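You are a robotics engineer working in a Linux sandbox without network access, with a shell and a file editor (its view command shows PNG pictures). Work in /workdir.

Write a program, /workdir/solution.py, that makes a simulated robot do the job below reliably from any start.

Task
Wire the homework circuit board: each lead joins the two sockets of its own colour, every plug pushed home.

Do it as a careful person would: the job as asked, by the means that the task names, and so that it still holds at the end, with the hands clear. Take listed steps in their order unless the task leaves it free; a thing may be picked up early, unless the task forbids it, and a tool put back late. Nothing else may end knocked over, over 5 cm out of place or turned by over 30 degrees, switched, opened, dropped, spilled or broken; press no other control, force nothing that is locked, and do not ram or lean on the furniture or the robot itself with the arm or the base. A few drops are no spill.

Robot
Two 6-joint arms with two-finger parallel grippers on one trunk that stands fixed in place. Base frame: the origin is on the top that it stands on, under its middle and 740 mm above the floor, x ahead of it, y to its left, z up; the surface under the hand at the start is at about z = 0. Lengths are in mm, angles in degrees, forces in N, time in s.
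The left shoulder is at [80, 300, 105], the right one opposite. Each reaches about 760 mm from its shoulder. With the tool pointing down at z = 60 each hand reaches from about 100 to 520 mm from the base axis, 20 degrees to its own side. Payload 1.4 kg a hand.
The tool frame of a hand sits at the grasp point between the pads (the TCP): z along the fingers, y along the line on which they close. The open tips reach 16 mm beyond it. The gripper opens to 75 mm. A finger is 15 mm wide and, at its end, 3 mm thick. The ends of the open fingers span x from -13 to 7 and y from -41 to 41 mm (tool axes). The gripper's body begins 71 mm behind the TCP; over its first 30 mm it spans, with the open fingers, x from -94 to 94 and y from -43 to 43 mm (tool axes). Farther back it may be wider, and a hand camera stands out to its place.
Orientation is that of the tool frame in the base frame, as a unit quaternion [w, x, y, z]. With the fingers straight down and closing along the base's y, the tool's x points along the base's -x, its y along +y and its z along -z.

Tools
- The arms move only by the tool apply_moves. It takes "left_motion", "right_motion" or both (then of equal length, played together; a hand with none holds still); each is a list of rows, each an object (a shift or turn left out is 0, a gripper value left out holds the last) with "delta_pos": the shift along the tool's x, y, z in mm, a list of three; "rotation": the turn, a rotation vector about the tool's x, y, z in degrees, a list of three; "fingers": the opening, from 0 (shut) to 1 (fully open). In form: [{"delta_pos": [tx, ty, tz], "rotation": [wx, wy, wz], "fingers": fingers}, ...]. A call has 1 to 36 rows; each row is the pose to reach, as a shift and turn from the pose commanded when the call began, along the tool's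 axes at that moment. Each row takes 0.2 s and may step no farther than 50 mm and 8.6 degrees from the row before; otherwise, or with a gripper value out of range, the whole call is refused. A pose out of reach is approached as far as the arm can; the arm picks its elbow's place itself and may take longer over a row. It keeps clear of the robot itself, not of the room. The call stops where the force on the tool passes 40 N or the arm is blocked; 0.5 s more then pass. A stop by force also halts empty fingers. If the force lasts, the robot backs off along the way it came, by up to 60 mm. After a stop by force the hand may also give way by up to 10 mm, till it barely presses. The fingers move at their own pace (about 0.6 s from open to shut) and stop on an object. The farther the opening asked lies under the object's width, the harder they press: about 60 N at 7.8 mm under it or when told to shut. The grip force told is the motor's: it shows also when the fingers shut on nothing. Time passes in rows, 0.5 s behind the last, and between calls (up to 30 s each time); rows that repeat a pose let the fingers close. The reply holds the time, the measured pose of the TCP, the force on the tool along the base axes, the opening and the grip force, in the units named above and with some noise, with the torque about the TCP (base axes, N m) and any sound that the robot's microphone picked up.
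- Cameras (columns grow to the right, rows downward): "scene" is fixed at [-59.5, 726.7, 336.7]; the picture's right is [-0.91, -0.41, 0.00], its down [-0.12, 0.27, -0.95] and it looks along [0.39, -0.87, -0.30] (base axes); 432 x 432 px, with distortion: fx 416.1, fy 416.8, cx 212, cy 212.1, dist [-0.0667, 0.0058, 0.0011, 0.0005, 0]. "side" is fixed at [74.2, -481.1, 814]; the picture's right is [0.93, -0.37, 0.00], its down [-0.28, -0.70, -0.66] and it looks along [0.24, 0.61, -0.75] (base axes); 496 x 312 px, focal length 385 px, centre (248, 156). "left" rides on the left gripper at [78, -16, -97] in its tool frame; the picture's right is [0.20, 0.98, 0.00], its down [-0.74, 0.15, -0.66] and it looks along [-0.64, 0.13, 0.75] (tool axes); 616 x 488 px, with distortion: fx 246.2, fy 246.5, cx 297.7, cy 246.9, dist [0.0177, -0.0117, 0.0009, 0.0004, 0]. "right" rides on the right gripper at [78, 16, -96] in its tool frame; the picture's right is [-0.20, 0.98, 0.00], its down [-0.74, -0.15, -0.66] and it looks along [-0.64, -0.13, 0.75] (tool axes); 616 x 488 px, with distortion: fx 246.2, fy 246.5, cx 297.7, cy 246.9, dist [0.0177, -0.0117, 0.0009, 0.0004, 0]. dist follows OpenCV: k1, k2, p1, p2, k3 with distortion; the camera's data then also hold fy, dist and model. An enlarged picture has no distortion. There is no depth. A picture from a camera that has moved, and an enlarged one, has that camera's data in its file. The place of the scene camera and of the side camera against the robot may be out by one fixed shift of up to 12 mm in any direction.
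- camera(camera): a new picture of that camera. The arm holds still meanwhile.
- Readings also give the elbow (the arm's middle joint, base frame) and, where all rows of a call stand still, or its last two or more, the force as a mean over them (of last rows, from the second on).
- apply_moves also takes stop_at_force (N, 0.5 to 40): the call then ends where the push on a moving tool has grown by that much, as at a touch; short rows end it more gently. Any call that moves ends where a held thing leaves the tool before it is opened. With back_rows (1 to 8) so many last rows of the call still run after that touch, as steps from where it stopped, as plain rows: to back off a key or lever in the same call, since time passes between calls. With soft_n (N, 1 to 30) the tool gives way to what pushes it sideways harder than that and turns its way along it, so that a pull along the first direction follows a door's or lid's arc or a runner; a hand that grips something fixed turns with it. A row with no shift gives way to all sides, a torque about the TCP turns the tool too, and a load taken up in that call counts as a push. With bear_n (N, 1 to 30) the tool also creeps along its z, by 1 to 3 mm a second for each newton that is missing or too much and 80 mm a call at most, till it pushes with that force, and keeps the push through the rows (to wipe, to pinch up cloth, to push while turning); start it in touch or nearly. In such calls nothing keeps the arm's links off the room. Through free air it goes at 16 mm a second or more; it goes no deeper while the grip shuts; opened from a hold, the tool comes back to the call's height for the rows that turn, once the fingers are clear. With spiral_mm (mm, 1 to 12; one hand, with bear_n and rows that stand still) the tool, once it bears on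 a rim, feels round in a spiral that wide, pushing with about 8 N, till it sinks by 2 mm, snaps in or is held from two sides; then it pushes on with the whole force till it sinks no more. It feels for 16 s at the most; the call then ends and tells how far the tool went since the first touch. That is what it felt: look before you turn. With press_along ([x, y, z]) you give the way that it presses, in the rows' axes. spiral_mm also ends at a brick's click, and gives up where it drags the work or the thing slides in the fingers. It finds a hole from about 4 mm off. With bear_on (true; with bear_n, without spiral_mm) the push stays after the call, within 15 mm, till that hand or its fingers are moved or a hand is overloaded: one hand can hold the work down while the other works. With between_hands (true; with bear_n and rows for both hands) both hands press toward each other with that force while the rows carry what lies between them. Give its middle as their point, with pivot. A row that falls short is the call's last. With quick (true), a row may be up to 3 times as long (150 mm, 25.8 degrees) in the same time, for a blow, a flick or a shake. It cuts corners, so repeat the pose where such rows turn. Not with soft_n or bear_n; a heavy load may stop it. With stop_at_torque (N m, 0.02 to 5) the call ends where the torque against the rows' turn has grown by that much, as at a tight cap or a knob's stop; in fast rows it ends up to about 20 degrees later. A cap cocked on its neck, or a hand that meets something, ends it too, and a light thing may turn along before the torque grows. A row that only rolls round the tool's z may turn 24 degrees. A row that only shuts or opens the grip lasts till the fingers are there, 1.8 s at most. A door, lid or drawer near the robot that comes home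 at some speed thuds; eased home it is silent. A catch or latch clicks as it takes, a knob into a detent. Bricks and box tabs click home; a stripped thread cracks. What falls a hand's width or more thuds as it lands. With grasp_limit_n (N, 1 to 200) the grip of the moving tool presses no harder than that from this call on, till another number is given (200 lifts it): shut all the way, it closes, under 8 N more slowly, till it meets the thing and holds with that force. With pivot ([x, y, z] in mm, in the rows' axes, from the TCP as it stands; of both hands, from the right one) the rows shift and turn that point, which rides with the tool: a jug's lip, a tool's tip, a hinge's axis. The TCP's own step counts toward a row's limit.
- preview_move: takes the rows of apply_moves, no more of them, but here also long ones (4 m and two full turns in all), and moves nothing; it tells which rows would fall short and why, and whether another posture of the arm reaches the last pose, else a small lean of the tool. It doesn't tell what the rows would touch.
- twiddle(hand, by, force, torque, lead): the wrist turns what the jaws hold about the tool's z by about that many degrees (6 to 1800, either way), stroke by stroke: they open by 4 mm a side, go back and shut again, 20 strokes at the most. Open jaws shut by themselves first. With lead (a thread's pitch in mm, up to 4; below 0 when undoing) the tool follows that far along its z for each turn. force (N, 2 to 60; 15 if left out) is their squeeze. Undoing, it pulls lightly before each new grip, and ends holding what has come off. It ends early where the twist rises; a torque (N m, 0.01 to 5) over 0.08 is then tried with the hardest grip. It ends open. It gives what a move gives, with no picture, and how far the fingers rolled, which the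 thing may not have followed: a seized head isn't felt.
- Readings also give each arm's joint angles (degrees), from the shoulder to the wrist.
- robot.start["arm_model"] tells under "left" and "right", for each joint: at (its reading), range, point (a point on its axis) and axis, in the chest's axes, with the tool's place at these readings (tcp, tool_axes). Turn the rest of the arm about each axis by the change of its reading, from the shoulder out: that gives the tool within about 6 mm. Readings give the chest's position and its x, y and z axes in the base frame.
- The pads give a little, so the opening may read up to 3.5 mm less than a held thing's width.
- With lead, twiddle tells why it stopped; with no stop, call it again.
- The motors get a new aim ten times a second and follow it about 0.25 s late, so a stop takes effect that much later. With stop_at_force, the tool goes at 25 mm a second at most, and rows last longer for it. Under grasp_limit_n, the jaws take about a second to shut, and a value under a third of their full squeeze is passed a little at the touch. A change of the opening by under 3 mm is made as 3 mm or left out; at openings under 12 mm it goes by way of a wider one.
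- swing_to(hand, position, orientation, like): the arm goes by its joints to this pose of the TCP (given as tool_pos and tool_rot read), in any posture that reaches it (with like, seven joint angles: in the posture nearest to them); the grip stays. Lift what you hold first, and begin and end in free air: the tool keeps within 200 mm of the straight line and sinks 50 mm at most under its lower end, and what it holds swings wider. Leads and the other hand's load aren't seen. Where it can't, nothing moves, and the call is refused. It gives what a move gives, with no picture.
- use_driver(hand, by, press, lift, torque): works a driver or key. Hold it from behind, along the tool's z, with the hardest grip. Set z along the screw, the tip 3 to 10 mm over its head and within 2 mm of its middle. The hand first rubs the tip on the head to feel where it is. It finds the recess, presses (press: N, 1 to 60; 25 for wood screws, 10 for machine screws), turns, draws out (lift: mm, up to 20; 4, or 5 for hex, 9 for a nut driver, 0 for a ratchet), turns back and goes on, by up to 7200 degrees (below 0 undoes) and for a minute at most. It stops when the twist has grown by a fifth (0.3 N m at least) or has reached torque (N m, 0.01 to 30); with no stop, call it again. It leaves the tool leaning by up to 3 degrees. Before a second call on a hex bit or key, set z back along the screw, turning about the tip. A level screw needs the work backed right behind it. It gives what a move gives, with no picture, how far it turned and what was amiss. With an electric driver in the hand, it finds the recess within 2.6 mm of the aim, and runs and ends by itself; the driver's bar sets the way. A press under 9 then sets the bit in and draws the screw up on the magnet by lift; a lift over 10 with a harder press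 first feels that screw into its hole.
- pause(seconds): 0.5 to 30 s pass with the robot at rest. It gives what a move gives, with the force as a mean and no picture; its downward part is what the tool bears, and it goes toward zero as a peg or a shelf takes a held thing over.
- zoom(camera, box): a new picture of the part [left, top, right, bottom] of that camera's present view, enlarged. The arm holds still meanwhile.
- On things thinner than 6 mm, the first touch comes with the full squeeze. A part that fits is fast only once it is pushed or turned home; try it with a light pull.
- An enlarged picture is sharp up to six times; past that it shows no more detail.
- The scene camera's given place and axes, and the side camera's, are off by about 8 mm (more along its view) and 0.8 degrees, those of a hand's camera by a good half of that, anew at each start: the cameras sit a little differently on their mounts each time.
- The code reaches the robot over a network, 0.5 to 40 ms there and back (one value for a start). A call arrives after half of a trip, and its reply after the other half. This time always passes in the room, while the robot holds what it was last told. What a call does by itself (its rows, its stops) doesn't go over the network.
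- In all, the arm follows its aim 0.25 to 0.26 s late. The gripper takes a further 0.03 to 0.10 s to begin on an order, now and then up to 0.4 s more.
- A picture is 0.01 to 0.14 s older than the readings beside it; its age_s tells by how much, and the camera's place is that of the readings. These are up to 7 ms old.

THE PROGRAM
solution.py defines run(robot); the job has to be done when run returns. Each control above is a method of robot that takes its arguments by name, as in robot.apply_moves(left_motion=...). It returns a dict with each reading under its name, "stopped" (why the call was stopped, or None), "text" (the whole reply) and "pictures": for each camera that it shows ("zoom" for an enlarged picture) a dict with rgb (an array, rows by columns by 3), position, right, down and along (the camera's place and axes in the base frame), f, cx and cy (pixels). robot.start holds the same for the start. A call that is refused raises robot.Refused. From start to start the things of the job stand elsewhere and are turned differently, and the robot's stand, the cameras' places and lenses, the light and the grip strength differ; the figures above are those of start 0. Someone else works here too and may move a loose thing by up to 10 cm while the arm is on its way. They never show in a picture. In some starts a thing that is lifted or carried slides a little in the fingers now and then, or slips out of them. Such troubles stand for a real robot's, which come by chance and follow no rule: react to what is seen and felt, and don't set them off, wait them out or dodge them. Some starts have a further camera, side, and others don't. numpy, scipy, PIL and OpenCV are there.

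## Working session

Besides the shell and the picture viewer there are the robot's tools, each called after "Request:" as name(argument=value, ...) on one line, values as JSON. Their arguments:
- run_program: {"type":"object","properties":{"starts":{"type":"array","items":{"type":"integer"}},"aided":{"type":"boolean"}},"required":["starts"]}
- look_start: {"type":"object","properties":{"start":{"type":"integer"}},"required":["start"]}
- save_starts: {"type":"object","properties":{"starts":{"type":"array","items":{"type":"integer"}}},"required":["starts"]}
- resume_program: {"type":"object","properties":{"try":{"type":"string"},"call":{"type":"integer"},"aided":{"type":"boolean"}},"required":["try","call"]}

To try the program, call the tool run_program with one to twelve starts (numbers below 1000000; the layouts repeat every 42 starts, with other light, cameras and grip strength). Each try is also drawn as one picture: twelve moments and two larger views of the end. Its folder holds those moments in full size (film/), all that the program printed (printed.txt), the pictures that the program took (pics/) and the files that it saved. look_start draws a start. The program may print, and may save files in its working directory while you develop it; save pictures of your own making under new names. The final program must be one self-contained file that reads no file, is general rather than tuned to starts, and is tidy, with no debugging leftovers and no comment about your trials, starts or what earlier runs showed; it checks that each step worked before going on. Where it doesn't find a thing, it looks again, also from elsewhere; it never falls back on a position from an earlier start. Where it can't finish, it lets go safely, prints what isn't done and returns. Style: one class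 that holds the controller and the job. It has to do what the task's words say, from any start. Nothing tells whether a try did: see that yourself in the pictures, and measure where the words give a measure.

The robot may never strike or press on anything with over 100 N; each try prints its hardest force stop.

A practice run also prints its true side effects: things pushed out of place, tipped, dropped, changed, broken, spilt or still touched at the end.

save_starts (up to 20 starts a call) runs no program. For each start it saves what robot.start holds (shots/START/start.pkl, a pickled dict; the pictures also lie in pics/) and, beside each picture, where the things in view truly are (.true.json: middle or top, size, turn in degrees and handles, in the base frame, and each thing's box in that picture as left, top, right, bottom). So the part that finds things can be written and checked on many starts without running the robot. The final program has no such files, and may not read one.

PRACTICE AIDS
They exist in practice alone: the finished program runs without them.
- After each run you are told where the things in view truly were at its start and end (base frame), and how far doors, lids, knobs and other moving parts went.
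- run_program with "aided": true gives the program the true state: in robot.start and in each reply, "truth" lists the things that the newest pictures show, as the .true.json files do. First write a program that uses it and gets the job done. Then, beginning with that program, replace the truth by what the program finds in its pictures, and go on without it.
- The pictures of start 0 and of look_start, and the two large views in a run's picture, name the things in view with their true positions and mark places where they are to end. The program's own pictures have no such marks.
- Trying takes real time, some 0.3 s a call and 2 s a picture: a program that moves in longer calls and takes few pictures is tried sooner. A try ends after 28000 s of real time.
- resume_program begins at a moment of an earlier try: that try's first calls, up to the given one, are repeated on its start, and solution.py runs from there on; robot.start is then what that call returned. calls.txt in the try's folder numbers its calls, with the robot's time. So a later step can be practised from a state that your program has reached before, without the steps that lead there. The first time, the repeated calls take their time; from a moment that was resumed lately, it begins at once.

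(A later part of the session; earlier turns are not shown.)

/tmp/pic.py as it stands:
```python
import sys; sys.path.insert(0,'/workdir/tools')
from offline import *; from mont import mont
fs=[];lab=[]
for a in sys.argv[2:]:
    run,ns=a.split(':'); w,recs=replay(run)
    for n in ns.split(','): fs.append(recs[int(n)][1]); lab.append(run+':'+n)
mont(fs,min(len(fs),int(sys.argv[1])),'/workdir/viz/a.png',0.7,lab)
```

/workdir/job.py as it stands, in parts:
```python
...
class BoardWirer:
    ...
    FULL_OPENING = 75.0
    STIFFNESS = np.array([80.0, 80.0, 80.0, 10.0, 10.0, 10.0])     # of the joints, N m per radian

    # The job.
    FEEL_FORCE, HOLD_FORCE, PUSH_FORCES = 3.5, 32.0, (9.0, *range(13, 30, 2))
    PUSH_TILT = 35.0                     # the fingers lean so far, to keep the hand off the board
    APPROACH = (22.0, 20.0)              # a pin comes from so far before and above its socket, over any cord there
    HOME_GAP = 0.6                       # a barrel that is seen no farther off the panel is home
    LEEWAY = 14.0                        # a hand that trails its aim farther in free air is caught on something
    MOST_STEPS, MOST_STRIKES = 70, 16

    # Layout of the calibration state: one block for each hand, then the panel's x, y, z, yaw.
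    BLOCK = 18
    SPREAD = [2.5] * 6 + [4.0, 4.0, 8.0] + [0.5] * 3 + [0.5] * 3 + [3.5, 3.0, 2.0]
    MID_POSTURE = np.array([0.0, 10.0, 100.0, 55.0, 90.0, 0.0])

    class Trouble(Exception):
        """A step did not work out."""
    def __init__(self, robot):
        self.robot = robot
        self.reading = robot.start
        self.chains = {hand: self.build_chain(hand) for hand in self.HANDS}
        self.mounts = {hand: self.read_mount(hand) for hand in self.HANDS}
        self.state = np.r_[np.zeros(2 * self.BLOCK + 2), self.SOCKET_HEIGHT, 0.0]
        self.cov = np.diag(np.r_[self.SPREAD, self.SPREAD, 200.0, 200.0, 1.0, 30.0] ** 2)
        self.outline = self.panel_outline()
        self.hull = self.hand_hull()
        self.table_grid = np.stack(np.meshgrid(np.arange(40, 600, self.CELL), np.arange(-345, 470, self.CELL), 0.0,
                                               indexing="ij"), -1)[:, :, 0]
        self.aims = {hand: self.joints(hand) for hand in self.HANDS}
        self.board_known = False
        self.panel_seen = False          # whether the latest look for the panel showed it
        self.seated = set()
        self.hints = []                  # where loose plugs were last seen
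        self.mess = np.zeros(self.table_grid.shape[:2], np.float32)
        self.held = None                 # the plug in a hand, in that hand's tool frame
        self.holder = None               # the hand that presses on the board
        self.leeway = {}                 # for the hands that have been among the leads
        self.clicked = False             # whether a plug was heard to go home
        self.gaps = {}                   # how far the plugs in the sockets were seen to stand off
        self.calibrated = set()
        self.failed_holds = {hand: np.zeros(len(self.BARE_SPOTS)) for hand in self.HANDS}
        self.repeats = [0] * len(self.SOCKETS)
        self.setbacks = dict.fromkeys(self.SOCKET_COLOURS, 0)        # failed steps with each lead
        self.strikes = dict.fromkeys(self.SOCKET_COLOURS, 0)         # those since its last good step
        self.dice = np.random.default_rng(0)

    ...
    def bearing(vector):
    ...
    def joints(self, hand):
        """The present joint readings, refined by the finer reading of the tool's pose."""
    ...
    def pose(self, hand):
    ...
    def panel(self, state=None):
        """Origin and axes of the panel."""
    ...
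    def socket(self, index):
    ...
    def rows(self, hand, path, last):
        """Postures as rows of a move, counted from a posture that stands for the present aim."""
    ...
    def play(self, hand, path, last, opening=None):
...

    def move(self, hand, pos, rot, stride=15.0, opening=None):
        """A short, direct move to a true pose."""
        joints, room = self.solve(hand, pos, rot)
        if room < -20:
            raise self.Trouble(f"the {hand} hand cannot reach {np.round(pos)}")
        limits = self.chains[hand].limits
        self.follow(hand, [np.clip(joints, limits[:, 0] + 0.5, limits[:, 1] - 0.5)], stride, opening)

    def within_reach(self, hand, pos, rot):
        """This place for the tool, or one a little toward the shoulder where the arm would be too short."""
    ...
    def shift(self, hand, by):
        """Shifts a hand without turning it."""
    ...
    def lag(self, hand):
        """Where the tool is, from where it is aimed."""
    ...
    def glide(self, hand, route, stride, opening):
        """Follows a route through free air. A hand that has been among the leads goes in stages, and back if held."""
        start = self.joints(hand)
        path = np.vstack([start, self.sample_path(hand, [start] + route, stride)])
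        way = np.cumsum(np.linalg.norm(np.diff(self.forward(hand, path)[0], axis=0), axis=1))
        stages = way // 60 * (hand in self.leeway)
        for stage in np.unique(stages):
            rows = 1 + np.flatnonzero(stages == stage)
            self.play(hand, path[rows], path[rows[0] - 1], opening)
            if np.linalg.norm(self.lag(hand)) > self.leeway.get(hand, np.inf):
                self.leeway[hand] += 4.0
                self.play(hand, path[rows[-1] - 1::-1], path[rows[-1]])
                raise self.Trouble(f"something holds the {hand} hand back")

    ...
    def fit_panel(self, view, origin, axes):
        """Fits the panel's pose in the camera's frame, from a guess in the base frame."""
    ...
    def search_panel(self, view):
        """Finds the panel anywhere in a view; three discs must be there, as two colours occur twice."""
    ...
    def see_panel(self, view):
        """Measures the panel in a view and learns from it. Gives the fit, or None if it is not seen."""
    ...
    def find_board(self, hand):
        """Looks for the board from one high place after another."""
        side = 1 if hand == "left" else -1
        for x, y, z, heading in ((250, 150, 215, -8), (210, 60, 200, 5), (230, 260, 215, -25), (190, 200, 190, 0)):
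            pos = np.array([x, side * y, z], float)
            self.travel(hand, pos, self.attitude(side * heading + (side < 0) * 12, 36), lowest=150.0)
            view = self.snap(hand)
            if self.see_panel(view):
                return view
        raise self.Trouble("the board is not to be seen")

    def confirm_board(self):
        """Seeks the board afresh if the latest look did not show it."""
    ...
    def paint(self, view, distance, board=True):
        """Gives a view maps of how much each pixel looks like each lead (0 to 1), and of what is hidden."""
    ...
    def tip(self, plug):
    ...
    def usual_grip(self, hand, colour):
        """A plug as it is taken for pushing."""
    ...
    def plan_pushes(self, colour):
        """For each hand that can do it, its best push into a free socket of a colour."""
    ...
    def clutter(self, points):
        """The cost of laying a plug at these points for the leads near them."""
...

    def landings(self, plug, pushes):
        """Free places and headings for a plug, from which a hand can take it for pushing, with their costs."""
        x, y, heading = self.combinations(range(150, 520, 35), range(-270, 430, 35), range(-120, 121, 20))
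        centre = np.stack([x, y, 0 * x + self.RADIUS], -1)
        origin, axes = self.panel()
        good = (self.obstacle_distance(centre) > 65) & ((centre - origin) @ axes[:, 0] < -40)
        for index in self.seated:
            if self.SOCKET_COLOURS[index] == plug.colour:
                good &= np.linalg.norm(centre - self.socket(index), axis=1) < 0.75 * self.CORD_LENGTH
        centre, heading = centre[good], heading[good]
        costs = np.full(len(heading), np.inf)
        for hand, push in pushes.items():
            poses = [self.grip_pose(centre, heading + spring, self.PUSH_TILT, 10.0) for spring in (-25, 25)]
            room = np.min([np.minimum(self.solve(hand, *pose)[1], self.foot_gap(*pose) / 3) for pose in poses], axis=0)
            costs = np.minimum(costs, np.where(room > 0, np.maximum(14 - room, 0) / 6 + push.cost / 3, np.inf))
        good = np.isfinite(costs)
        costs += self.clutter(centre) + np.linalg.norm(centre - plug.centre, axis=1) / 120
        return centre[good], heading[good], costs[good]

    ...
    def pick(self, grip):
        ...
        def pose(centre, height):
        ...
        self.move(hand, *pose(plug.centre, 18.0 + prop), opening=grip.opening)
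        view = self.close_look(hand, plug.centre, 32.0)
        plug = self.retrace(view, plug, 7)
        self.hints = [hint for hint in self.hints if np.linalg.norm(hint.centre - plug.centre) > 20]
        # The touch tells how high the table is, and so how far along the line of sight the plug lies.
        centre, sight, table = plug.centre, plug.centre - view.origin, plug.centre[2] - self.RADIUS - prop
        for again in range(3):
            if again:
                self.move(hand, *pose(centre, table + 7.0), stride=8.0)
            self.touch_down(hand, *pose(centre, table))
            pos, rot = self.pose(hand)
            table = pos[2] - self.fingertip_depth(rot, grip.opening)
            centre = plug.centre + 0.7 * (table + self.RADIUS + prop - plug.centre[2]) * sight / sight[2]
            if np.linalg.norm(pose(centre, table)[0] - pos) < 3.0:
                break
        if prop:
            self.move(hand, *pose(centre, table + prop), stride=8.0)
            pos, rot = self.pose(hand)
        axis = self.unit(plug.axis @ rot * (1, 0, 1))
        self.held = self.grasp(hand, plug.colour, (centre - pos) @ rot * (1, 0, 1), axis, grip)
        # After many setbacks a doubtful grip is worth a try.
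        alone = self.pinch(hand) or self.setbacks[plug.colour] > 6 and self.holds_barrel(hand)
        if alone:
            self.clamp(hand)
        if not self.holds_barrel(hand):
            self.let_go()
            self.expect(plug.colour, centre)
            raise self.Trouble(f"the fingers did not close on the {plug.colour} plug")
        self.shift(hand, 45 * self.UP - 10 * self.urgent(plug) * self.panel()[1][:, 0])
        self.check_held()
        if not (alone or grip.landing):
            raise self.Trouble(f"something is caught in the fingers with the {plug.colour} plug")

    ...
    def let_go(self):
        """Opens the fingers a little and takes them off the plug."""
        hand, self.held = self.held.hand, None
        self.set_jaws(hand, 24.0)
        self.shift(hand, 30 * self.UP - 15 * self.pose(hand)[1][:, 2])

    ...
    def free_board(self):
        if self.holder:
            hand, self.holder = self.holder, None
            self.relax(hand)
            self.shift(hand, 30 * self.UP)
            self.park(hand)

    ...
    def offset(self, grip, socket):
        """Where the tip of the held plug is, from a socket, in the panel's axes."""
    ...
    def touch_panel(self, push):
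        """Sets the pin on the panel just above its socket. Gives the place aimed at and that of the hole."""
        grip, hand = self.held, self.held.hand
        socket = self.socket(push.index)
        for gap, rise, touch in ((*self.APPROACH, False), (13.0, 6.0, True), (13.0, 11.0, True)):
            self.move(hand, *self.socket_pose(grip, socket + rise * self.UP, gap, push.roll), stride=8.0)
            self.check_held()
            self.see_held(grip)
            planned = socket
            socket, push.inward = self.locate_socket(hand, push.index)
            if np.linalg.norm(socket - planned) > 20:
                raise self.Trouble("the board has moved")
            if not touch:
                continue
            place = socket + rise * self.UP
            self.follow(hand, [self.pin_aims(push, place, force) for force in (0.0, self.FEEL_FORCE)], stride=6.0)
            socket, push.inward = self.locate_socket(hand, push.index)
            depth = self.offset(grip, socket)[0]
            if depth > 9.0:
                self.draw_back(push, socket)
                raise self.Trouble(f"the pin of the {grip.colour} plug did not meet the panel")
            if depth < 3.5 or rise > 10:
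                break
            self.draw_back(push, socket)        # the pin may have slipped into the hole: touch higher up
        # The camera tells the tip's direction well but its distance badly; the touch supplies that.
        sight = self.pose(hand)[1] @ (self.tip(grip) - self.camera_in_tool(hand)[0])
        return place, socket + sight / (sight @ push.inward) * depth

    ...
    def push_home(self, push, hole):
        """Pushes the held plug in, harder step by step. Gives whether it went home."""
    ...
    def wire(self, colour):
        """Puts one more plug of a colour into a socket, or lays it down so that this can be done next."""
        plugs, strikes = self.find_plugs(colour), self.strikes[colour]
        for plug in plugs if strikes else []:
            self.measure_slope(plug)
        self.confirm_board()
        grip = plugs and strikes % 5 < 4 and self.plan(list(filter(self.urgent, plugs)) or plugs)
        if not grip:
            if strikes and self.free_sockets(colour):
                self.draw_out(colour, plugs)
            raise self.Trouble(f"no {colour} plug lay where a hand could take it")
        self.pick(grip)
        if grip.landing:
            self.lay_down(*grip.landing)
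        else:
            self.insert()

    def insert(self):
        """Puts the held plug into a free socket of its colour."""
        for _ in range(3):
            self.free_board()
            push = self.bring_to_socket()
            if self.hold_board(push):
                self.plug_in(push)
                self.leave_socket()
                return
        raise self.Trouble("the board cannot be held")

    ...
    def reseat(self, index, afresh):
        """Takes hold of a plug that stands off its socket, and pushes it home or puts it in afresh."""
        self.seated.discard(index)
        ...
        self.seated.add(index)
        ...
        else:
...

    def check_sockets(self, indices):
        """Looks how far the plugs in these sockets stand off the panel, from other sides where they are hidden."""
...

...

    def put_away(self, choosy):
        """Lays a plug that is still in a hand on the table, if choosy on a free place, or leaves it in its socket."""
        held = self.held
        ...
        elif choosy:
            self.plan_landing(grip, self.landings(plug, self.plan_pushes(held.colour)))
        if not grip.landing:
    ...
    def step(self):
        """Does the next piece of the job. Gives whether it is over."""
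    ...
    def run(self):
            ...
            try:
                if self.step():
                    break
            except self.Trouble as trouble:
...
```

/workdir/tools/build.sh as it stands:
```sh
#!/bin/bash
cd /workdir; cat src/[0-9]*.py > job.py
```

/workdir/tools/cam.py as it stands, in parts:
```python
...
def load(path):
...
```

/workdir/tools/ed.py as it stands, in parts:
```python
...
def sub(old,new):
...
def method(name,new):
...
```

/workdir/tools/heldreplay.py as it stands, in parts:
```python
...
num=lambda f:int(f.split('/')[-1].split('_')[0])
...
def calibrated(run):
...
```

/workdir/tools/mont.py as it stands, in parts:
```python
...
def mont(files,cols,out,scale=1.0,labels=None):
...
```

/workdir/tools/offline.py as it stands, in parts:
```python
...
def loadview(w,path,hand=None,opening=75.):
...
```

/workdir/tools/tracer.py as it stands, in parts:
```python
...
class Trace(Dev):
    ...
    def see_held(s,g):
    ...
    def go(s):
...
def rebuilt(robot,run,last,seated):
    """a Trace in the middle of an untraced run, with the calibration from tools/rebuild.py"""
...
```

View /workdir/viz/a.png

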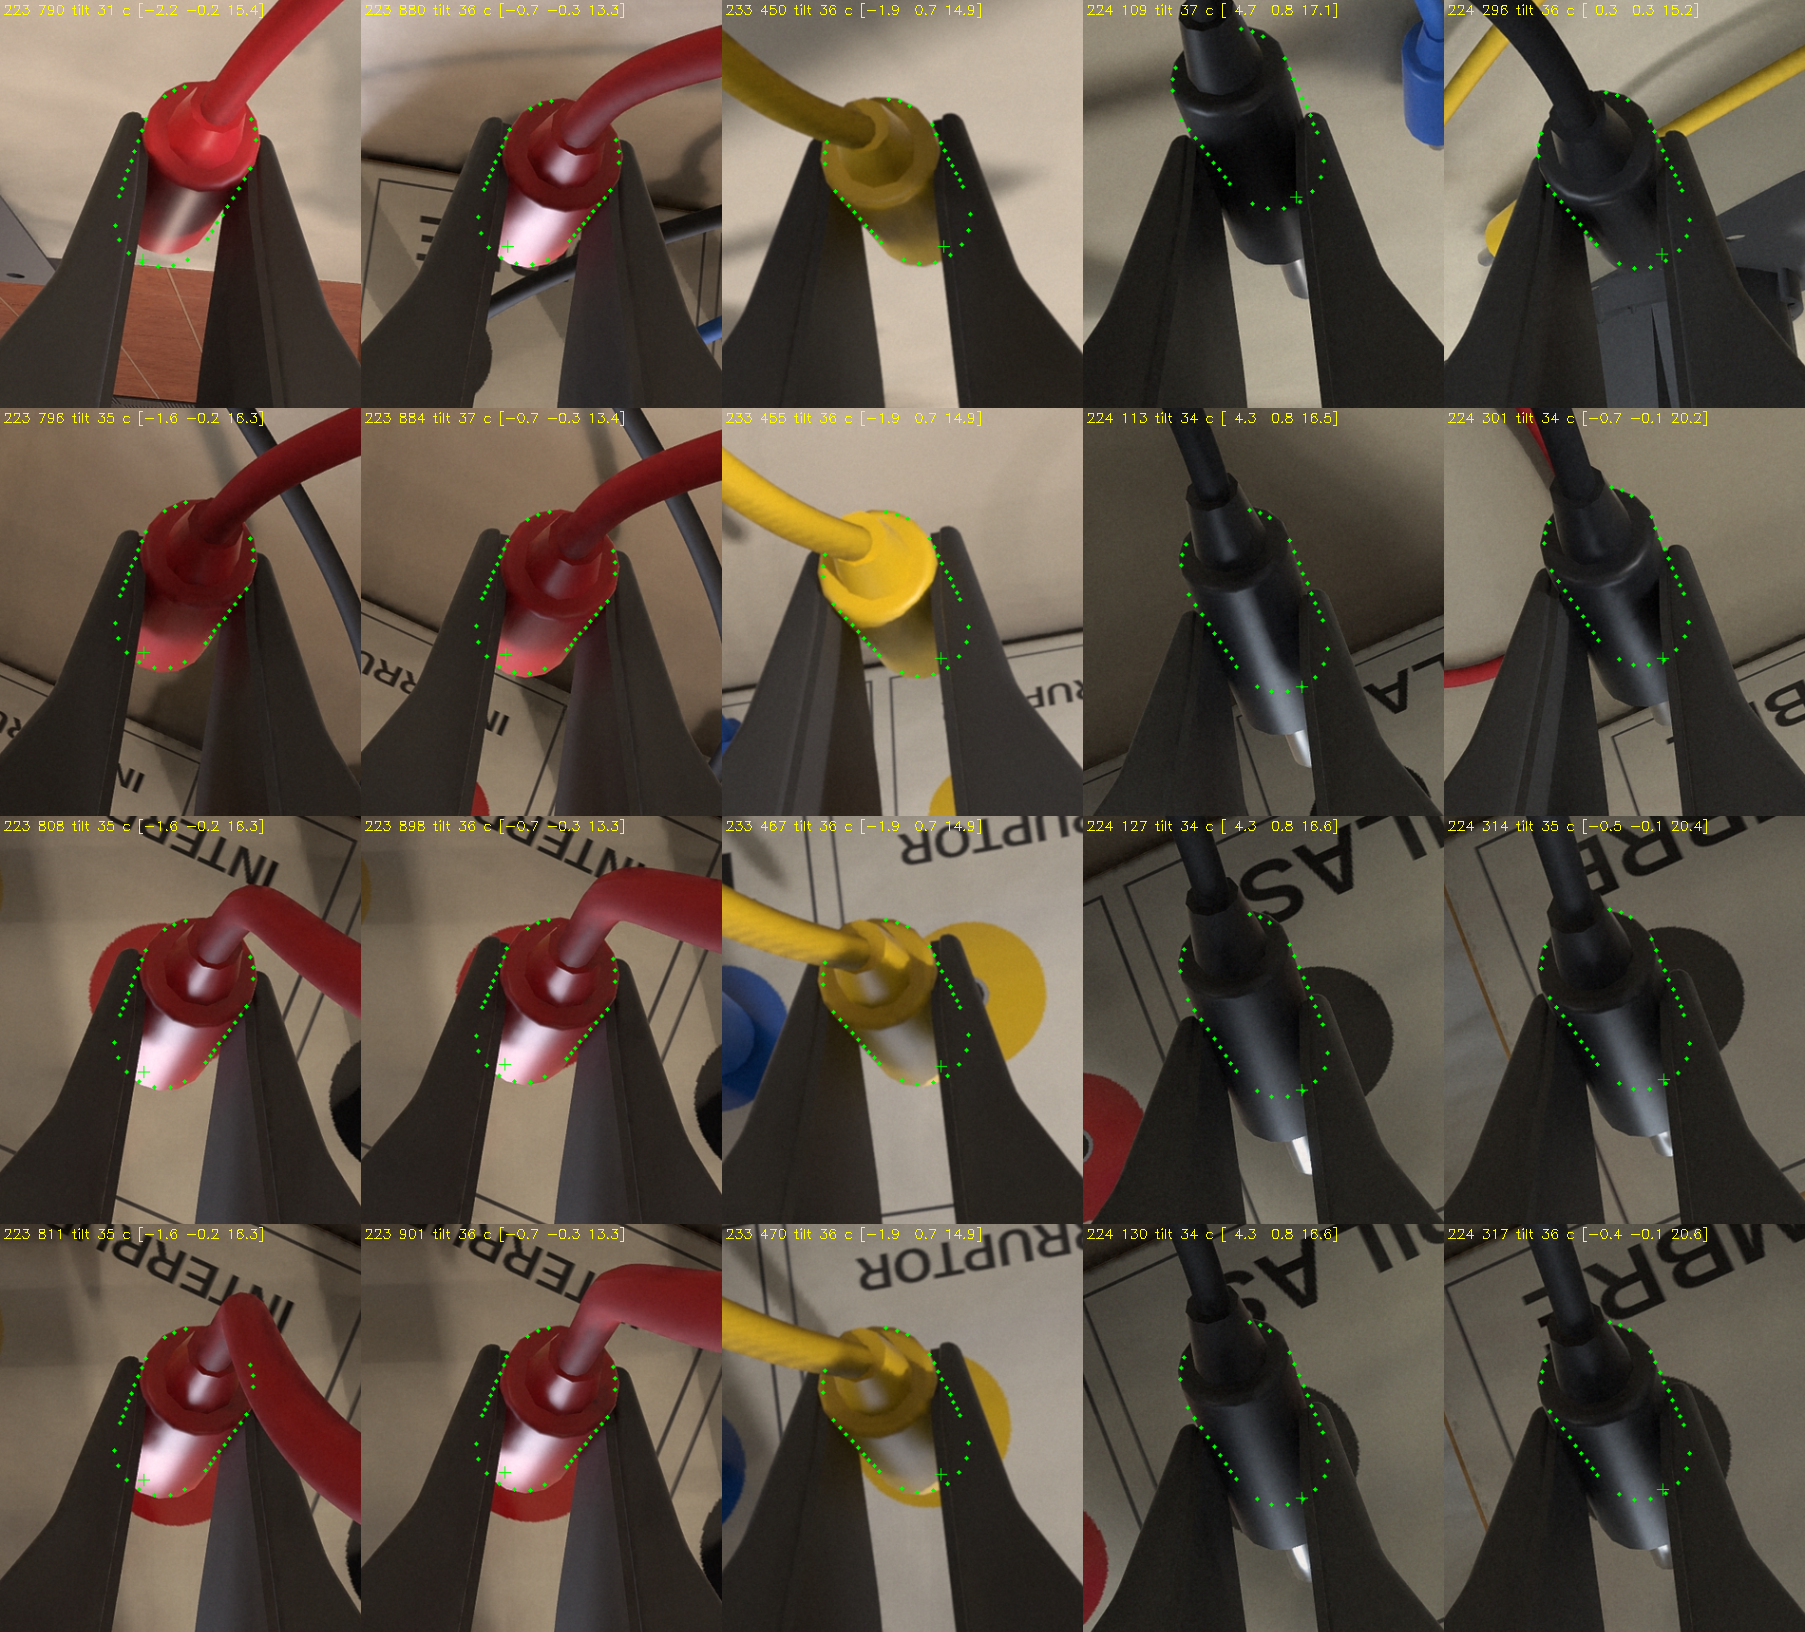

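```bash
cd /workdir; cat > /tmp/tch.py <<'F'
import sys; sys.path.insert(0,'/workdir/tools')
from heldreplay import *
from multiprocessing import Pool
def job(run):
    w=calibrated(run); out=[]
    fs=sorted((num(f),f.split('_')[-1][:-4],f) for f in glob.glob(f'/workdir/runs/{run}/pics/*.png'))
    for a0,b0,a,b,c,d in zip(fs,fs[1:],fs[2:],fs[3:],fs[4:],fs[5:]):
        if not(a0[1]=='zoom' and a[1]=='zoom' and b0[1]==b[1]==c[1]!='zoom' and b[0]==a[0]+1 and c[0]-b[0]<=3 and a[0]-b0[0]<=3): continue
        h=c[1]; res=[]
        for k,x in enumerate((b0,b,c)):
            v=loadview(w,x[2],h,11.); fit=w.fit_panel(v,*w.panel())
            if fit is None or fit.support<90: fit=w.search_panel(v) or fit
            if fit is None: break
            o=v.origin+v.axes@fit.origin; A=v.axes@fit.axes; w.state[[-4,-3,-1]]=*o[:2],w.bearing(A[:,0])
            i=np.argmin(np.abs(((v.tool[0]-o)@A)[1]-w.SOCKETS[:,1]))
            if k==0:
                g=w.usual_grip(h,w.SOCKET_COLOURS[i])
                for z in (a0,a):
                    vz=loadview(w,z[2],h,11.); w.joints=lambda h,v=vz: v.joints
                    w.close_look=lambda h,p,r,board=True,v=vz: w.paint(v,np.linalg.norm(p-v.origin),board); w.see_held(g)
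            P,R=v.tool; tip=P+R@w.tip(g); off=(tip-o)@A-w.SOCKETS[i]; s=(tip-v.origin)@A
            res.append(off)
        if len(res)==3: out.append((run,c[0],h[0],int(i),res[1],res[2],(res[2]-s/s[0]*res[2][0])[1:],d[0]-c[0],d[1]))
    return out
if __name__=='__main__':
    runs=[r.split('/')[-1] for p in sys.argv[1:] for r in sorted(glob.glob('/workdir/runs/'+p))]
    res=sum(Pool(4).map(job,runs),[]); pickle.dump(res,open('/tmp/tch.pkl','wb'))
F
nproc; time python /tmp/tch.py '071_start*' '070_start*'; python - <<'F'
import pickle,numpy as np
np.set_printoptions(precision=1,suppress=True)
r=pickle.load(open('/tmp/tch.pkl','rb'))
bad=[x for x in r if x[8]=='zoom' and x[7]<12]; good=[x for x in r if x[8]!='zoom']
for x in bad: print(x[0][-3:],*x[1:])
for k,n in ((4,'before'),(5,'touch'),(6,'on panel')):
    a=np.array([x[k] for x in good]); print(n,len(a),*np.percentile(a,[2,16,50,84,98],axis=0).T)
F
```

```text
2
223 814 l 4 [-13.2  -2.   10.1] [ 0.1 -0.1  1.1] [-0.1  1.1] 9 zoom
223 904 l 4 [-14.3  -1.4   9.4] [0.6 0.  1.2] [0.  1.4] 8 zoom
224 133 r 3 [-12.9   1.7  11.4] [-1.5  0.4  2.5] [0.4 2. ] 11 zoom
224 320 r 7 [-11.9   0.3  10.3] [2.8 0.8 7.1] [0.9 7.9] 9 zoom
224 410 r 7 [-12.9   4.5   6.9] [-1.7  1.3 10. ] [1.3 9.6] 8 zoom
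224 997 l 4 [-14.2  -3.4   7.7] [-3.5  1.2  2.9] [1.6 1.9] 11 zoom
224 1128 l 4 [-15.3  -2.2   8.7] [-2.9  0.8  6.1] [1.1 5.4] 11 zoom
228 752 l 4 [-12.5  -2.7   8.3] [-0.7 -0.1  2. ] [-0.1  1.8] 8 zoom
229 317 r 1 [-14.6   2.5  13.1] [-2.   2.3  6.6] [2.4 6.1] 9 zoom
230 181 r 7 [-14.    2.1  10.4] [ 0.3 -0.2  2.2] [-0.1  2.3] 10 zoom
230 388 r 1 [-15.4   1.6  13.2] [1.2 0.5 1.2] [0.4 1.6] 9 zoom
232 273 r 3 [-11.7   0.6  16.9] [ 1.2 -1.1  7.1] [-1.   7.3] 10 zoom
233 473 r 5 [-14.1   2.3  11.1] [2.  0.7 1.5] [1. 2.] 9 zoom
233 897 l 4 [-18.8  -3.6  13.7] [-4.7  1.5  7.2] [2.1 6.3] 9 zoom
233 1019 l 4 [-14.9  -2.    8.8] [-2.1  0.4  3.9] [0.7 3.3] 10 zoom
213 100 r 7 [-23.    1.3   9.4] [-3.3 -1.8  9.1] [-1.7  8. ] 4 zoom
214 316 r 1 [-20.4   3.7  16. ] [ 1.9 -0.7  1.1] [-0.8  1.7] 4 zoom
before 191 [-19.1 -16.6 -14.5 -12.8 -10.7] [-2.7 -1.7  0.7  2.6  3.6] [ 5.1  7.5  9.3 12.1 15.1]
touch 191 [-4.2 -3.2 -2.2  0.1  1.8] [-1.9 -0.6  0.2  1.5  2.4] [1.  1.7 3.9 5.8 9.3]
on panel 191 [-2.  -0.6  0.2  1.6  2.6] [1.  1.8 3.2 5.3 9.3]
real	1m39.559s
user	3m7.487s
sys	0m4.214s
```

```bash
cd /workdir; cat > /tmp/hr2.py <<'F'
import sys; sys.path.insert(0,'/workdir/tools')
from heldreplay import *
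np.set_printoptions(precision=2,linewidth=220)
for s,h,ns in ((224,'right',('black',109,113,127,130,144,147)),(224,'right',('black',301,314,317,329,332))):
    run=f'071_start{s}'; w=calibrated(run); g=w.usual_grip(h,ns[0])
    for n in ns[1:]:
        v=loadview(w,glob.glob(f'/workdir/runs/{run}/pics/{n:03d}_*.png')[0],h,11.); w.joints=lambda h,v=v: v.joints
        w.close_look=lambda h,p,r,board=True,v=v: w.paint(v,np.linalg.norm(p-v.origin),board); w.see_held(g)
        e=np.array(g.edges[-1]); print(n,len(g.edges),'sharp',(100*e[0,:160].reshape(-1,8).max(1)).round().astype(int),'col',(100*e[1,:160:8]).round().astype(int))
F
python /tmp/hr2.py; ls tools /tmp/*.py | tr '\n' ' '; sed -n '/def level/,/^$/p;/def covered/,/^$/p' src/50_plugs.py
```

```text
109 1 sharp [ 0  1  1  5  0  8  6 -6  6  6  9  9 20 33 -5  0  0  2  5  5] col [10 10 10 10 10 10 10 10 10 10 10 10 10 10 10 10 10 10 10 10]
113 2 sharp [ 0  8  4  1  9  3 -2 -4 -4  8  6  5 -1  2 14 17 -4 -1  4  4] col [10 10 10 10 10 10 10 10 10 10 10 10 10 10 10 10 10 10 10 10]
127 3 sharp [ 0  1  8  3 -6 -4 -2  0  4  1  6  5  5  5 10 11 -5  2  0  6] col [10 10 10 10 10 10 10 10 10 10 10 10 10 10 10 10 10 10 10 10]
130 4 sharp [ 0  2 -1  2  3 -4  3  2  2  2  2  5  2  1 11 11 -3  4  3  4] col [10 10 10 10 10 10 10 10 10 10 10 10 10 10 10 10 10 10 10 10]
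144 5 sharp [ 0  7  3  2  1  0  3  3  0 10  2  3  1  4  5 22 20 -8 -1  4] col [10 10 10 10 10 10 10 10 10 10 10 10 10 10 10 10 10 10 10 10]
147 1 sharp [ 0 14 10  5  2 -3  3 -1  0  3 -2  7  6 -1  3  3 17 14 -4  2] col [10 10 10 10 10 10 10 10 10 10 10 10 10 10 10 10 10 10 10 10]
301 1 sharp [ 0 -1  4  2  3 -1 -3  4  4  7 -1 -1 17 20 -1  1  2 -1  2  3] col [10 10 10 10 10 10 10 10 10 10 10 10 10 10 10 10 10 10 10 10]
314 2 sharp [ 0  5  7  1  5 -3  2  6  7  7  3 -1  2  3 21  5  1  1  5 -3] col [10 10 10 10 10 10 10 10 10 10 10 10 10 10 10 10 10 10 10 10]
317 3 sharp [ 0 -1  1 -1  3  1  1  6  3  5  1  4  2  4 19  1 -2 -2 -1  0] col [10 10 10 10 10 10 10 10 10 10 10 10 10 10 10 10 10 10 10 10]
329 4 sharp [ 0  0  3  0  1 -3  2  4  4  3  5  3 -1  3 24  3 -6  3  3  0] col [10 10 10 10 10 10 10 10 10 10 10 10 10 10 10 10 10 10 10 10]
332 5 sharp [ 0  0 -1  0  2  0  0  1  4  4  2  4 -3  4 20  5 -4 -4 -3  1] col [10 10 10 10 10 10 10 10 10 10 10 10 10 10 10 10 10 10 10 10]
/tmp/a.py /tmp/al.py /tmp/armall.py /tmp/armgap.py /tmp/armpic.py /tmp/b.py /tmp/c.py /tmp/c1.py /tmp/c2.py /tmp/chk.py /tmp/cov.py /tmp/cov2.py /tmp/d1.py /tmp/d2.py /tmp/dr.py /tmp/e.py /tmp/e1.py /tmp/e2.py /tmp/e3.py /tmp/e4.py /tmp/exp1.py /tmp/exp2.py /tmp/exp3.py /tmp/feas.py /tmp/fr.py /tmp/gaps.py /tmp/gaps2.py /tmp/gaps3.py /tmp/gm.py /tmp/h.py /tmp/heldpic.py /tmp/hp.py /tmp/hp2.py /tmp/hp3.py /tmp/hp4.py /tmp/hr.py /tmp/hr2.py /tmp/job_old.py /tmp/k.py /tmp/near.py /tmp/nf.py /tmp/ov.py /tmp/pic.py /tmp/pk.py /tmp/pk3.py /tmp/pk4.py /tmp/pk_data.py /tmp/pp.py /tmp/pv.py /tmp/r2.py /tmp/reach.py /tmp/reg.py /tmp/regc.py /tmp/rimstat.py /tmp/route.py /tmp/rt.py /tmp/so.py /tmp/so_data.py /tmp/stands.py /tmp/stands2.py /tmp/t.py /tmp/t1.py /tmp/t2.py /tmp/tch.py /tmp/top.py /tmp/touches.py  tools: __pycache__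 blackstat.py board.py build.sh cam.py chk.py dev.py ed.py exp010.py fingerfit.py fitdata.py heldreplay.py kin.py look.py mont.py offline.py probe.py rebuild.py res.sh slides.py stub.py summ.py testplugs.py tracer.py tugtest.py     def level(self, view, colour, points):
        """How much the view shows a colour at these points, and whether it can tell."""
        pixels = self.project(view, points)
        shown = self.inside(view, pixels) & (self.sample(view.hidden, pixels) < 0.5)
        return self.sample(view.maps[colour], pixels), shown

    def covered(self, view, colour, points):
        """Whether the view shows another lead at these points, in place of the one of this colour."""
        pixels = self.project(view, points)
        return (self.sample(view.covers[colour], pixels) > 0.6) & (self.sample(view.maps[colour], pixels) < 0.4)
```

```bash
cd /workdir; python - <<'F'
import glob,re,numpy as np
np.set_printoptions(precision=1,suppress=True)
seqs=[]
for f in sorted(glob.glob('runs/0[4-6]*/trace.txt')):
    cur=[]
    for l in open(f):
        m=re.search(r'touch \w+ off \[([^\]]*)\]',l)
        if m: cur.append(np.array(m[1].split(),float))
        else:
            if cur and ' shut ' in l: seqs.append((f[5:18],l.split()[0],cur,l.strip().endswith('True')))
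            cur=[]
print(len(seqs),np.bincount([len(s[2]) for s in seqs]))
for k in range(3):
    a=[np.linalg.norm(s[2][k][:2]) for s in seqs if len(s[2])>k]; print(k,np.percentile(a,[50,80,90,95,99]))
for s in seqs:
    if max(np.linalg.norm(c[:2]) for c in s[2])>8: print(s[0],s[1],*s[2],s[3])
F
```

```text
404 [  0 315  76  13]
0 [1.4 2.4 3.2 3.8 6.2]
1 [1.3 1.8 2.2 2.4 3.4]
2 [0.8 2.3 2.9 3.3 3.6]
041_start85/t [117 [ 9.5 -0.1  3.8] [-0.2 -3.1  4. ] [1.5 1.8 4.2] False
065_start157/ [648 [ 8.4 -3.2  4.6] [ 2.4 -4.4 -0.1] [ 2.2 -2.1 -0.2] False
```

```bash
cd /workdir; cp -r src runs/src_071; cat tools/ed.py | head -30; python - <<'F'
import sys; sys.path.insert(0,'tools'); from ed import *
# motion
sub('''    def move(self, hand, pos, rot, stride=15.0, opening=None):''','''    def move(self, hand, pos, rot, stride=15.0, opening=None, start=None):''')
sub('''limits[:, 1] - 0.5)], stride, opening)''','''limits[:, 1] - 0.5)], stride, opening, start)''')
method('shift','''    def lift_off(self, hand, by):
        """Shifts a hand out of touch without turning it."""
        pos, rot = self.pose(hand)
        self.move(hand, self.within_reach(hand, pos + by, rot), rot, start=self.aims[hand])
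        self.aims[hand] = self.joints(hand)
''')
sub('self.shift(hand, 45 * self.UP','self.lift_off(hand, 45 * self.UP')
sub('self.shift(hand, 30 * self.UP - 15','self.lift_off(hand, 30 * self.UP - 15')
sub('self.shift(hand, 30 * self.UP)','self.lift_off(hand, 30 * self.UP)')
sub('''                self.leeway[hand] += 4.0
                self.play(hand, path[rows[-1] - 1::-1], path[rows[-1]])
''','''                self.leeway[hand] = min(self.leeway[hand] + 4.0, self.MOST_LEEWAY)
                self.play(hand, path[rows[-1] - 1::-1], path[rows[-1]])
                self.aims[hand] = self.joints(hand)
''')
sub('''    LEEWAY = 14.0                        # a hand''','''    LEEWAY, MOST_LEEWAY = 14.0, 24.0     # a hand''')
# pick
sub('''self.move(hand, *pose(centre, table + 7.0), stride=8.0)''','''self.move(hand, *pose(centre, table + 7.0), stride=8.0, start=self.aims[hand])''')
sub('''            if np.linalg.norm(pose(centre, table)[0] - pos) < 3.0:
                break''','''            hindered = np.linalg.norm(self.lag(hand)) > 7.0
            if hindered or np.linalg.norm(pose(centre, table)[0] - pos) < 3.0:
                break''')
# touch
sub('''(13.0, 6.0, True), (13.0, 11.0, True))''','''(13.0, 8.5, True), (13.0, 12.0, True))''')
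sub('''            depth = self.offset(grip, socket)[0]
            if depth > 9.0:''','''            depth, _, height = self.offset(grip, socket)
            if depth > 9.0:''')
sub('''            if depth < 3.5 or rise > 10:''','''            if depth < 3.5 and height > 2.8 or rise > 10:''')
# job
sub('''        """Takes hold of a plug that stands off its socket, and pushes it home or puts it in afresh."""''','''        """Takes hold of a plug that stands off its socket, and pushes it home or takes it out to begin afresh."""''')
sub('''            self.insert()
        else:
            self.push_home(push, self.locate''','''            self.free_board()
            self.put_away(True, self.unwinding_place(index))
        else:
            self.push_home(push, self.locate''')
sub('''    def check_sockets(self, indices):''','''    def unwinding_place(self, index):
        """Where the plug for a socket lies with its cord drawn out from the other socket, so that coils unwind."""
        colour = self.SOCKET_COLOURS[index]
        mate = next(i for i, name in enumerate(self.SOCKET_COLOURS) if name == colour and i != index)
        return self.socket(mate) + 0.75 * self.CORD_LENGTH * self.panel()[1] @ (-0.7, 0.7 * np.sign(mate - index), 0)

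    def check_sockets(self, indices):''')
sub('''    def put_away(self, choosy):
        """Lays a plug that is still in a hand on the table, if choosy on a free place, or leaves it in its socket."""''','''    def put_away(self, choosy, goal=None):
        """Leaves a held plug in its socket or lays it on the table, if choosy on a free place, best near a goal."""''')
sub('''self.landings(plug, self.plan_pushes(held.colour)))''','''self.landings(plug, self.plan_pushes(held.colour), goal))''')
sub('''    def landings(self, plug, pushes):''','''    def landings(self, plug, pushes, goal=None):''')
sub('''        costs += self.clutter(centre) + np.linalg.norm(centre - plug.centre, axis=1) / 120
''','''        goal, scale = (plug.centre, 120) if goal is None else (goal, 25)
        costs += self.clutter(centre) + np.linalg.norm(centre - goal, axis=1) / scale
''')
sub('''            if self.see_panel(view):
                return view
        raise self.Trouble("the board is not to be seen")''','''            if self.see_panel(view):
                self.vain_searches = 0
                return view
        self.vain_searches += 1
        raise self.Trouble("the board is not to be seen")''')
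sub('''        self.seated = set()
''','''        self.vain_searches = 0           # for the board, one after another
        self.seated = set()
''')
sub('''                if self.step():
                    break''','''                if self.vain_searches == self.MOST_SEARCHES or self.step():
                    break''')
sub('''    MOST_STEPS, MOST_STRIKES = 70, 16''','''    MOST_STEPS, MOST_STRIKES, MOST_SEARCHES = 70, 16, 4''')
F
bash tools/build.sh; grep -n "self.shift(\|\.shift(" job.py tools/*.py; diff runs/job_071.py job.py | grep -c '^[<>]'
python - <<'F'
import glob
fs=sorted(int(f.split('/')[-1].split('_')[0]) for f in glob.glob('/workdir/runs/071_start224/pics/*.png'))
fs=[f for f in fs if f]; cs=[l.split() for l in open('/workdir/runs/071_start224/calls.txt') if 'camera' in l or 'zoom' in l]
print(len(fs),len(cs),[(f,c[0]) for f,c in zip(fs,cs) if f in (945,1026,1074)])
F
```

```text
import glob
def sub(old,new):
    hits=[f for f in sorted(glob.glob('/workdir/src/*.py')) if old in open(f).read()]
    assert len(hits)==1,(hits,old)
    s=open(hits[0]).read(); assert s.count(old)==1,(s.count(old),old); open(hits[0],'w').write(s.replace(old,new))

import re
def method(name,new):
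    for f in sorted(glob.glob('/workdir/src/*.py')):
        s=open(f).read(); m=re.search(r'^    def '+name+r'\(.*?(?=^    (?:def |@|# ---)|^def |\Z)',s,re.S|re.M)
        if m: open(f,'w').write(s[:m.start()]+(new.strip('\n')+'\n\n' if new.strip() else '')+s[m.end():]); return
    raise KeyError(name)
tools/exp010.py:27:        s.shift(h,[0,0,40.]); s.say('lifted',h); P,Q=s.pose(h)
tools/exp010.py:41:        w.close_look(h,'black',c,d); w.set_jaws(h,26); w.close_look(h,'black',c,d); w.shift(h,[0,0,45.]); w.set_jaws(h,60)
tools/exp010.py:59:        w.set_jaws(h,26); w.shift(h,np.array([-20,0,50.])); w.set_jaws(h,70); w.close_look(h,'black',w.socket(3)-14*A[:,0],d,50); w.snap(h)
62
310 310 [(945, '886'), (1026, '965'), (1074, '1012')]
```

```bash
cd /workdir; python tools/rebuild.py 071_start224 1026 | tail -1; cat > solution.py <<'F'
import sys; sys.path.insert(0,'/workdir/tools')
from tracer import *
def run(robot):
    w=rebuilt(robot,'071_start224',1026,set(range(8)))
    w.gaps[4]=2.5; w.repeats[4]=1; w.patience=5; w.go()
F
cp solution.py /tmp/exp224.py
```

```text
1025 left 178 [417.  138.2  44.    7.2] [369.   71.6 142.4]
```

Request:
resume_program(try="071_start224", call=965, aided=true)

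```text
start 224: the program ran to its end; ended at 1577 s after 122 calls; force stops 0; side effects: none; picture: runs/076_start224/film.png
truly, at the start (base frame, mm): yellow test lead middle [174.0, 117.0, 6.0]; yellow banana plug middle [148.0, 242.0, 6.0], turned 5.0 degrees; yellow banana plug middle [188.0, 245.0, 6.0], turned 5.0 degrees; blue test lead middle [237.0, 101.0, 6.0]; blue banana plug middle [221.0, 227.0, 6.0], turned 0.0 degrees; blue banana plug middle [262.0, 226.0, 6.0], turned 0.0 degrees; red test lead middle [335.0, -71.0, 5.0]; red banana plug middle [236.0, -133.0, 6.0], turned 113.0 degrees; red banana plug middle [220.0, -96.0, 6.0], turned 113.0 degrees; black test lead middle [323.0, 131.0, 3.0]; black banana plug middle [294.0, 247.0, 6.0], turned 7.0 degrees; black banana plug middle [336.0, 252.0, 6.0], turned 7.0 degrees; homework circuit board middle [452.0, 140.0, 62.0], turned -78.0 degrees; yellow fish t-shirt middle [426.0, 628.0, 32.0], its own corners (two of the hem, then the upper outer ends) [[408.0, 619.0, 21.0], [429.0, 613.0, 1.0], [445.0, 688.0, 1.0], [450.0, 523.0, 8.0]], the middle of its top edge [488.0, 624.0, 1.0], 19% lying open
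truly, at the end (base frame, mm): yellow test lead middle [284.0, 157.0, 30.0]; yellow banana plug middle [387.0, 279.0, 45.0], turned -82.0 degrees; yellow banana plug middle [412.0, 76.0, 45.0], turned -83.0 degrees; blue test lead middle [291.0, 117.0, 25.0]; blue banana plug middle [392.0, 239.0, 45.0], turned -81.0 degrees; blue banana plug middle [418.0, 35.0, 45.0], turned -82.0 degrees; red test lead middle [385.0, 135.0, 53.0]; red banana plug middle [407.0, 117.0, 45.0], turned 96.0 degrees; red banana plug middle [397.0, 198.0, 45.0], turned -83.0 degrees; black test lead middle [316.0, 49.0, 34.0]; black banana plug middle [402.0, 157.0, 45.0], turned -82.0 degrees; black banana plug middle [423.0, -5.0, 45.0], turned -83.0 degrees; yellow fish t-shirt middle [426.0, 628.0, 32.0], its own corners (two of the hem, then the upper outer ends) [[408.0, 619.0, 21.0], [429.0, 613.0, 1.0], [445.0, 688.0, 1.0], [450.0, 523.0, 8.0]], the middle of its top edge [488.0, 624.0, 1.0], 19% lying open; homework circuit board middle [464.0, 144.0, 62.0], turned -83.0 degrees
seated [0, 1, 2, 3, 4, 5, 6, 7] calls 122 real 652 s
```

```bash
cd /workdir; cp runs/job_071.py solution.py; R=$(ls -d runs/*_start224 | tail -1); echo $R; grep -v "socket moved\|held change" $R/trace.txt | cut -c1-190
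```

```text
runs/076_start224
[0 0s] STEP seated []
[0 1418s] STEP seated [0, 1, 2, 3, 4, 5, 6, 7]
[9 1429s]   shut 11.9/7 11.6/21 True
[18 1439s]   touch right off [-0.7  1.2  2.1] F [2.8, 1.1, -0.2]
[21 1444s]   holding [  14.8 -154.4   23.9] F [1.9, 0.7, 29.2] turn [-1.9  1.5  0.5] 
[21 1444s]     tip pull_ [13.1 -0.4  0.7] axis [0.2 0.2] F [-1.  1. -1.] lag 3
[22 1448s]     tip pull_ [-35.   12.3 -29.9] axis [ -2.9 -11. ] F [-0.  1.  0.] lag 3
[24 1450s]     tip pull_ [-61.3  14.2 -33.2] axis [ 0.5 -0.4] F [ 3. -4.  0.] lag 4
[24 1450s]    PULLED True
[29 1460s]   preview left [244. -25.  17.] 54 True
[34 1468s]   glide left lags [4. 3. 3. 3. 3.] to [242. -26.  52.]
[37 1471s]   touch left off [-0.7  0.2  3.3] F [-0.4, 0.4, 1.2]
[39 1473s] STEP seated [0, 1, 2, 3, 5, 6, 7]
[41 1476s]   glide left lags [1. 1.] to [218. -24. 150.]
[42 1476s] survey left [218. -24. 150.] red(256,-23,-45|1.17)
[43 1476s]   inspect red [256. -23.] -> [256.3 -22.7   6. ] -46 score 1.30 sup 1.00 true [257.7 -28.9   6. ] 133 tilt 90
[43 1476s] PLAN red [256. -23.] left flip 0.0 skew 0.0 roll 0.0 tilt 35.0 ahead 11.2 open 25.0 cost 0.0 land None
[45 1482s]   glide left lags [2. 1.] to [249. -14.  62.]
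[46 1482s]   inspect red [256. -23.] -> [256.3 -27.2   6.4] -46 score 1.02 sup 1.00 true [257.7 -28.9   6. ] 133 tilt 90
[48 1484s]   low look [250.3 -22.4   9.8] -45 edge 0.63
[51 1486s]   touch left off [-0.  -0.7 -0.8] F [0.7, 1.6, 0.7]
[53 1490s]   shut 11.6/8 11.2/21 True
[56 1493s]   picked w 10.9 58.6 held [-3.9  0.  15.4]
[60 1498s]   glide left lags [2. 3. 2.] to [319. 103. 101.]
[62 1498s]   push 4 roll 0.0 holder [  20. -154.   36.] hd 90 tilt 52 force 32 cost 2.7
[68 1506s]   touch right off [-2.1  0.6  2.1] F [-2.8, -0.9, -1.0]
[71 1511s]   holding [  10.8 -156.1   24.1] F [2.4, 1.1, 30.1] turn [-1.9  1.7  0.4] 
[79 1518s]     tip touch [0.7 0.6 9.1] axis [0.2 0.7] F [-4.  1.  0.] lag 20
[80 1523s]     tip feel_ [ 0.2 -3.3  0.9] axis [-0.1  0.8] F [-5.  1.  0.] lag 19
[81 1528s]     tip feel_ [4.6 0.7 1.1] axis [0.4 1.6] F [-2.  1. -1.] lag 16
[82 1533s]     tip push_ [15.2  2.   1.3] axis [-0.   0.5] F [-9.  2. -1.] lag 58
[83 1533s]     reply None {'heard': 'snap'}
[83 1537s]     tip push_ [18.5  2.5  1.9] axis [-0.1  0.7] F [-12.   1.  -0.] lag 80
[86 1544s]     tip push_ [14.1 -1.1  0.1] axis [-0.7  0.9] F [ 0. -1.  1.] lag 2
[86 1544s]    pushed True snap True at 14 N grip 59.0
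[96 1559s] CHECK 4 gap -0.2 fit 187 rim 18 true gap -0.1 board [414.4 137.9] 7.0
[96 1559s] STEP seated [0, 1, 2, 3, 4, 5, 6, 7]
[99 1563s]   glide left lags [3. 2. 3.] to [385. 239. 139.]
[101 1563s] CHECK 0 gap -0.5 fit 159 rim 19 true gap -0.0 board [414.4 137.9] 7.0
[102 1563s] CHECK 1 gap -0.5 fit 159 rim 20 true gap -0.1 board [414.4 137.9] 7.0
[103 1563s] CHECK 2 gap -0.5 fit 159 rim 20 true gap -0.1 board [414.4 137.9] 7.0
[105 1566s]   glide left lags [2. 4.] to [393. 135. 143.]
[107 1566s] CHECK 3 gap -0.5 fit 188 rim 19 true gap -0.0 board [414.4 137.9] 7.0
[108 1566s] CHECK 4 gap -0.5 fit 188 rim 20 true gap -0.1 board [414.4 137.9] 7.0
[110 1569s]   glide left lags [2. 2.] to [422.  33. 138.]
[112 1569s] CHECK 5 gap -0.5 fit 178 rim 14 true gap -0.1 board [414.4 137.9] 7.0
[113 1569s] CHECK 6 gap -0.5 fit 178 rim 20 true gap -1.1 board [414.4 137.9] 7.0
[114 1569s] CHECK 7 gap -0.5 fit 178 rim 20 true gap -1.1 board [414.4 137.9] 7.0
[122 1577s]   glide left lags [3. 1. 2. 3. 2. 2. 2. 2.] to [268. 399. 189.]
```

```bash
cd /workdir; python /tmp/pic.py 3 076_start224:42,61,62,79,95,96 2>&1 | tail -3
```

```text
(no output)
```

View /workdir/viz/a.png

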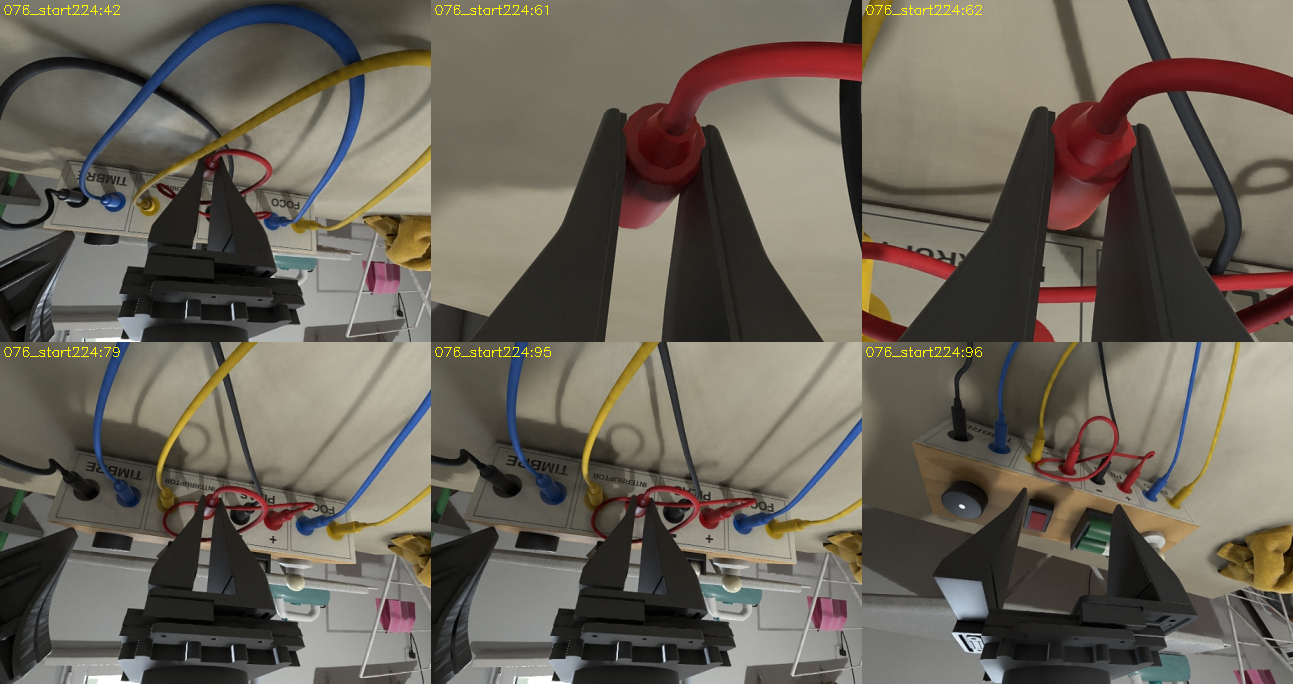

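```bash
cd /workdir; ls runs/076_start224/pics | grep png | sort -n | sed 's/.png//;s/_zoom/z/;s/_left/l/;s/_right/r/' | tr '\n' ' '; python - <<'F'
import pickle,glob,sys
sys.path.insert(0,'tools')
from mont import mont
r=pickle.load(open('runs/076_start224/views.pkl','rb')); fs=sorted(glob.glob('runs/076_start224/pics/*.png'))
print([x['n'] for x in r],len(r),len(fs))
m=dict(zip([x['n'] for x in r],fs[-len(r):]))
mont([m[n] for n in (42,46,62,79,96,108)],3,'viz/a.png',1)
F
```

```text
1027z 1029l 1031l 1033l 1039z 1041l 1051l 1070l 1071z 1074z 1076z 1085z 1089z 1090l 1092l 1101z 1102l 1104z 1105l 1107l 1124l 1125z 1129l 1130z 1131z 1132z 1135l 1136z 1137z 1140l 1141z 1142z 1143z [2, 4, 6, 12, 14, 24, 42, 43, 46, 48, 57, 61, 62, 64, 73, 74, 76, 77, 79, 95, 96, 100, 101, 102, 103, 106, 107, 108, 111, 112, 113, 114] 32 33
```

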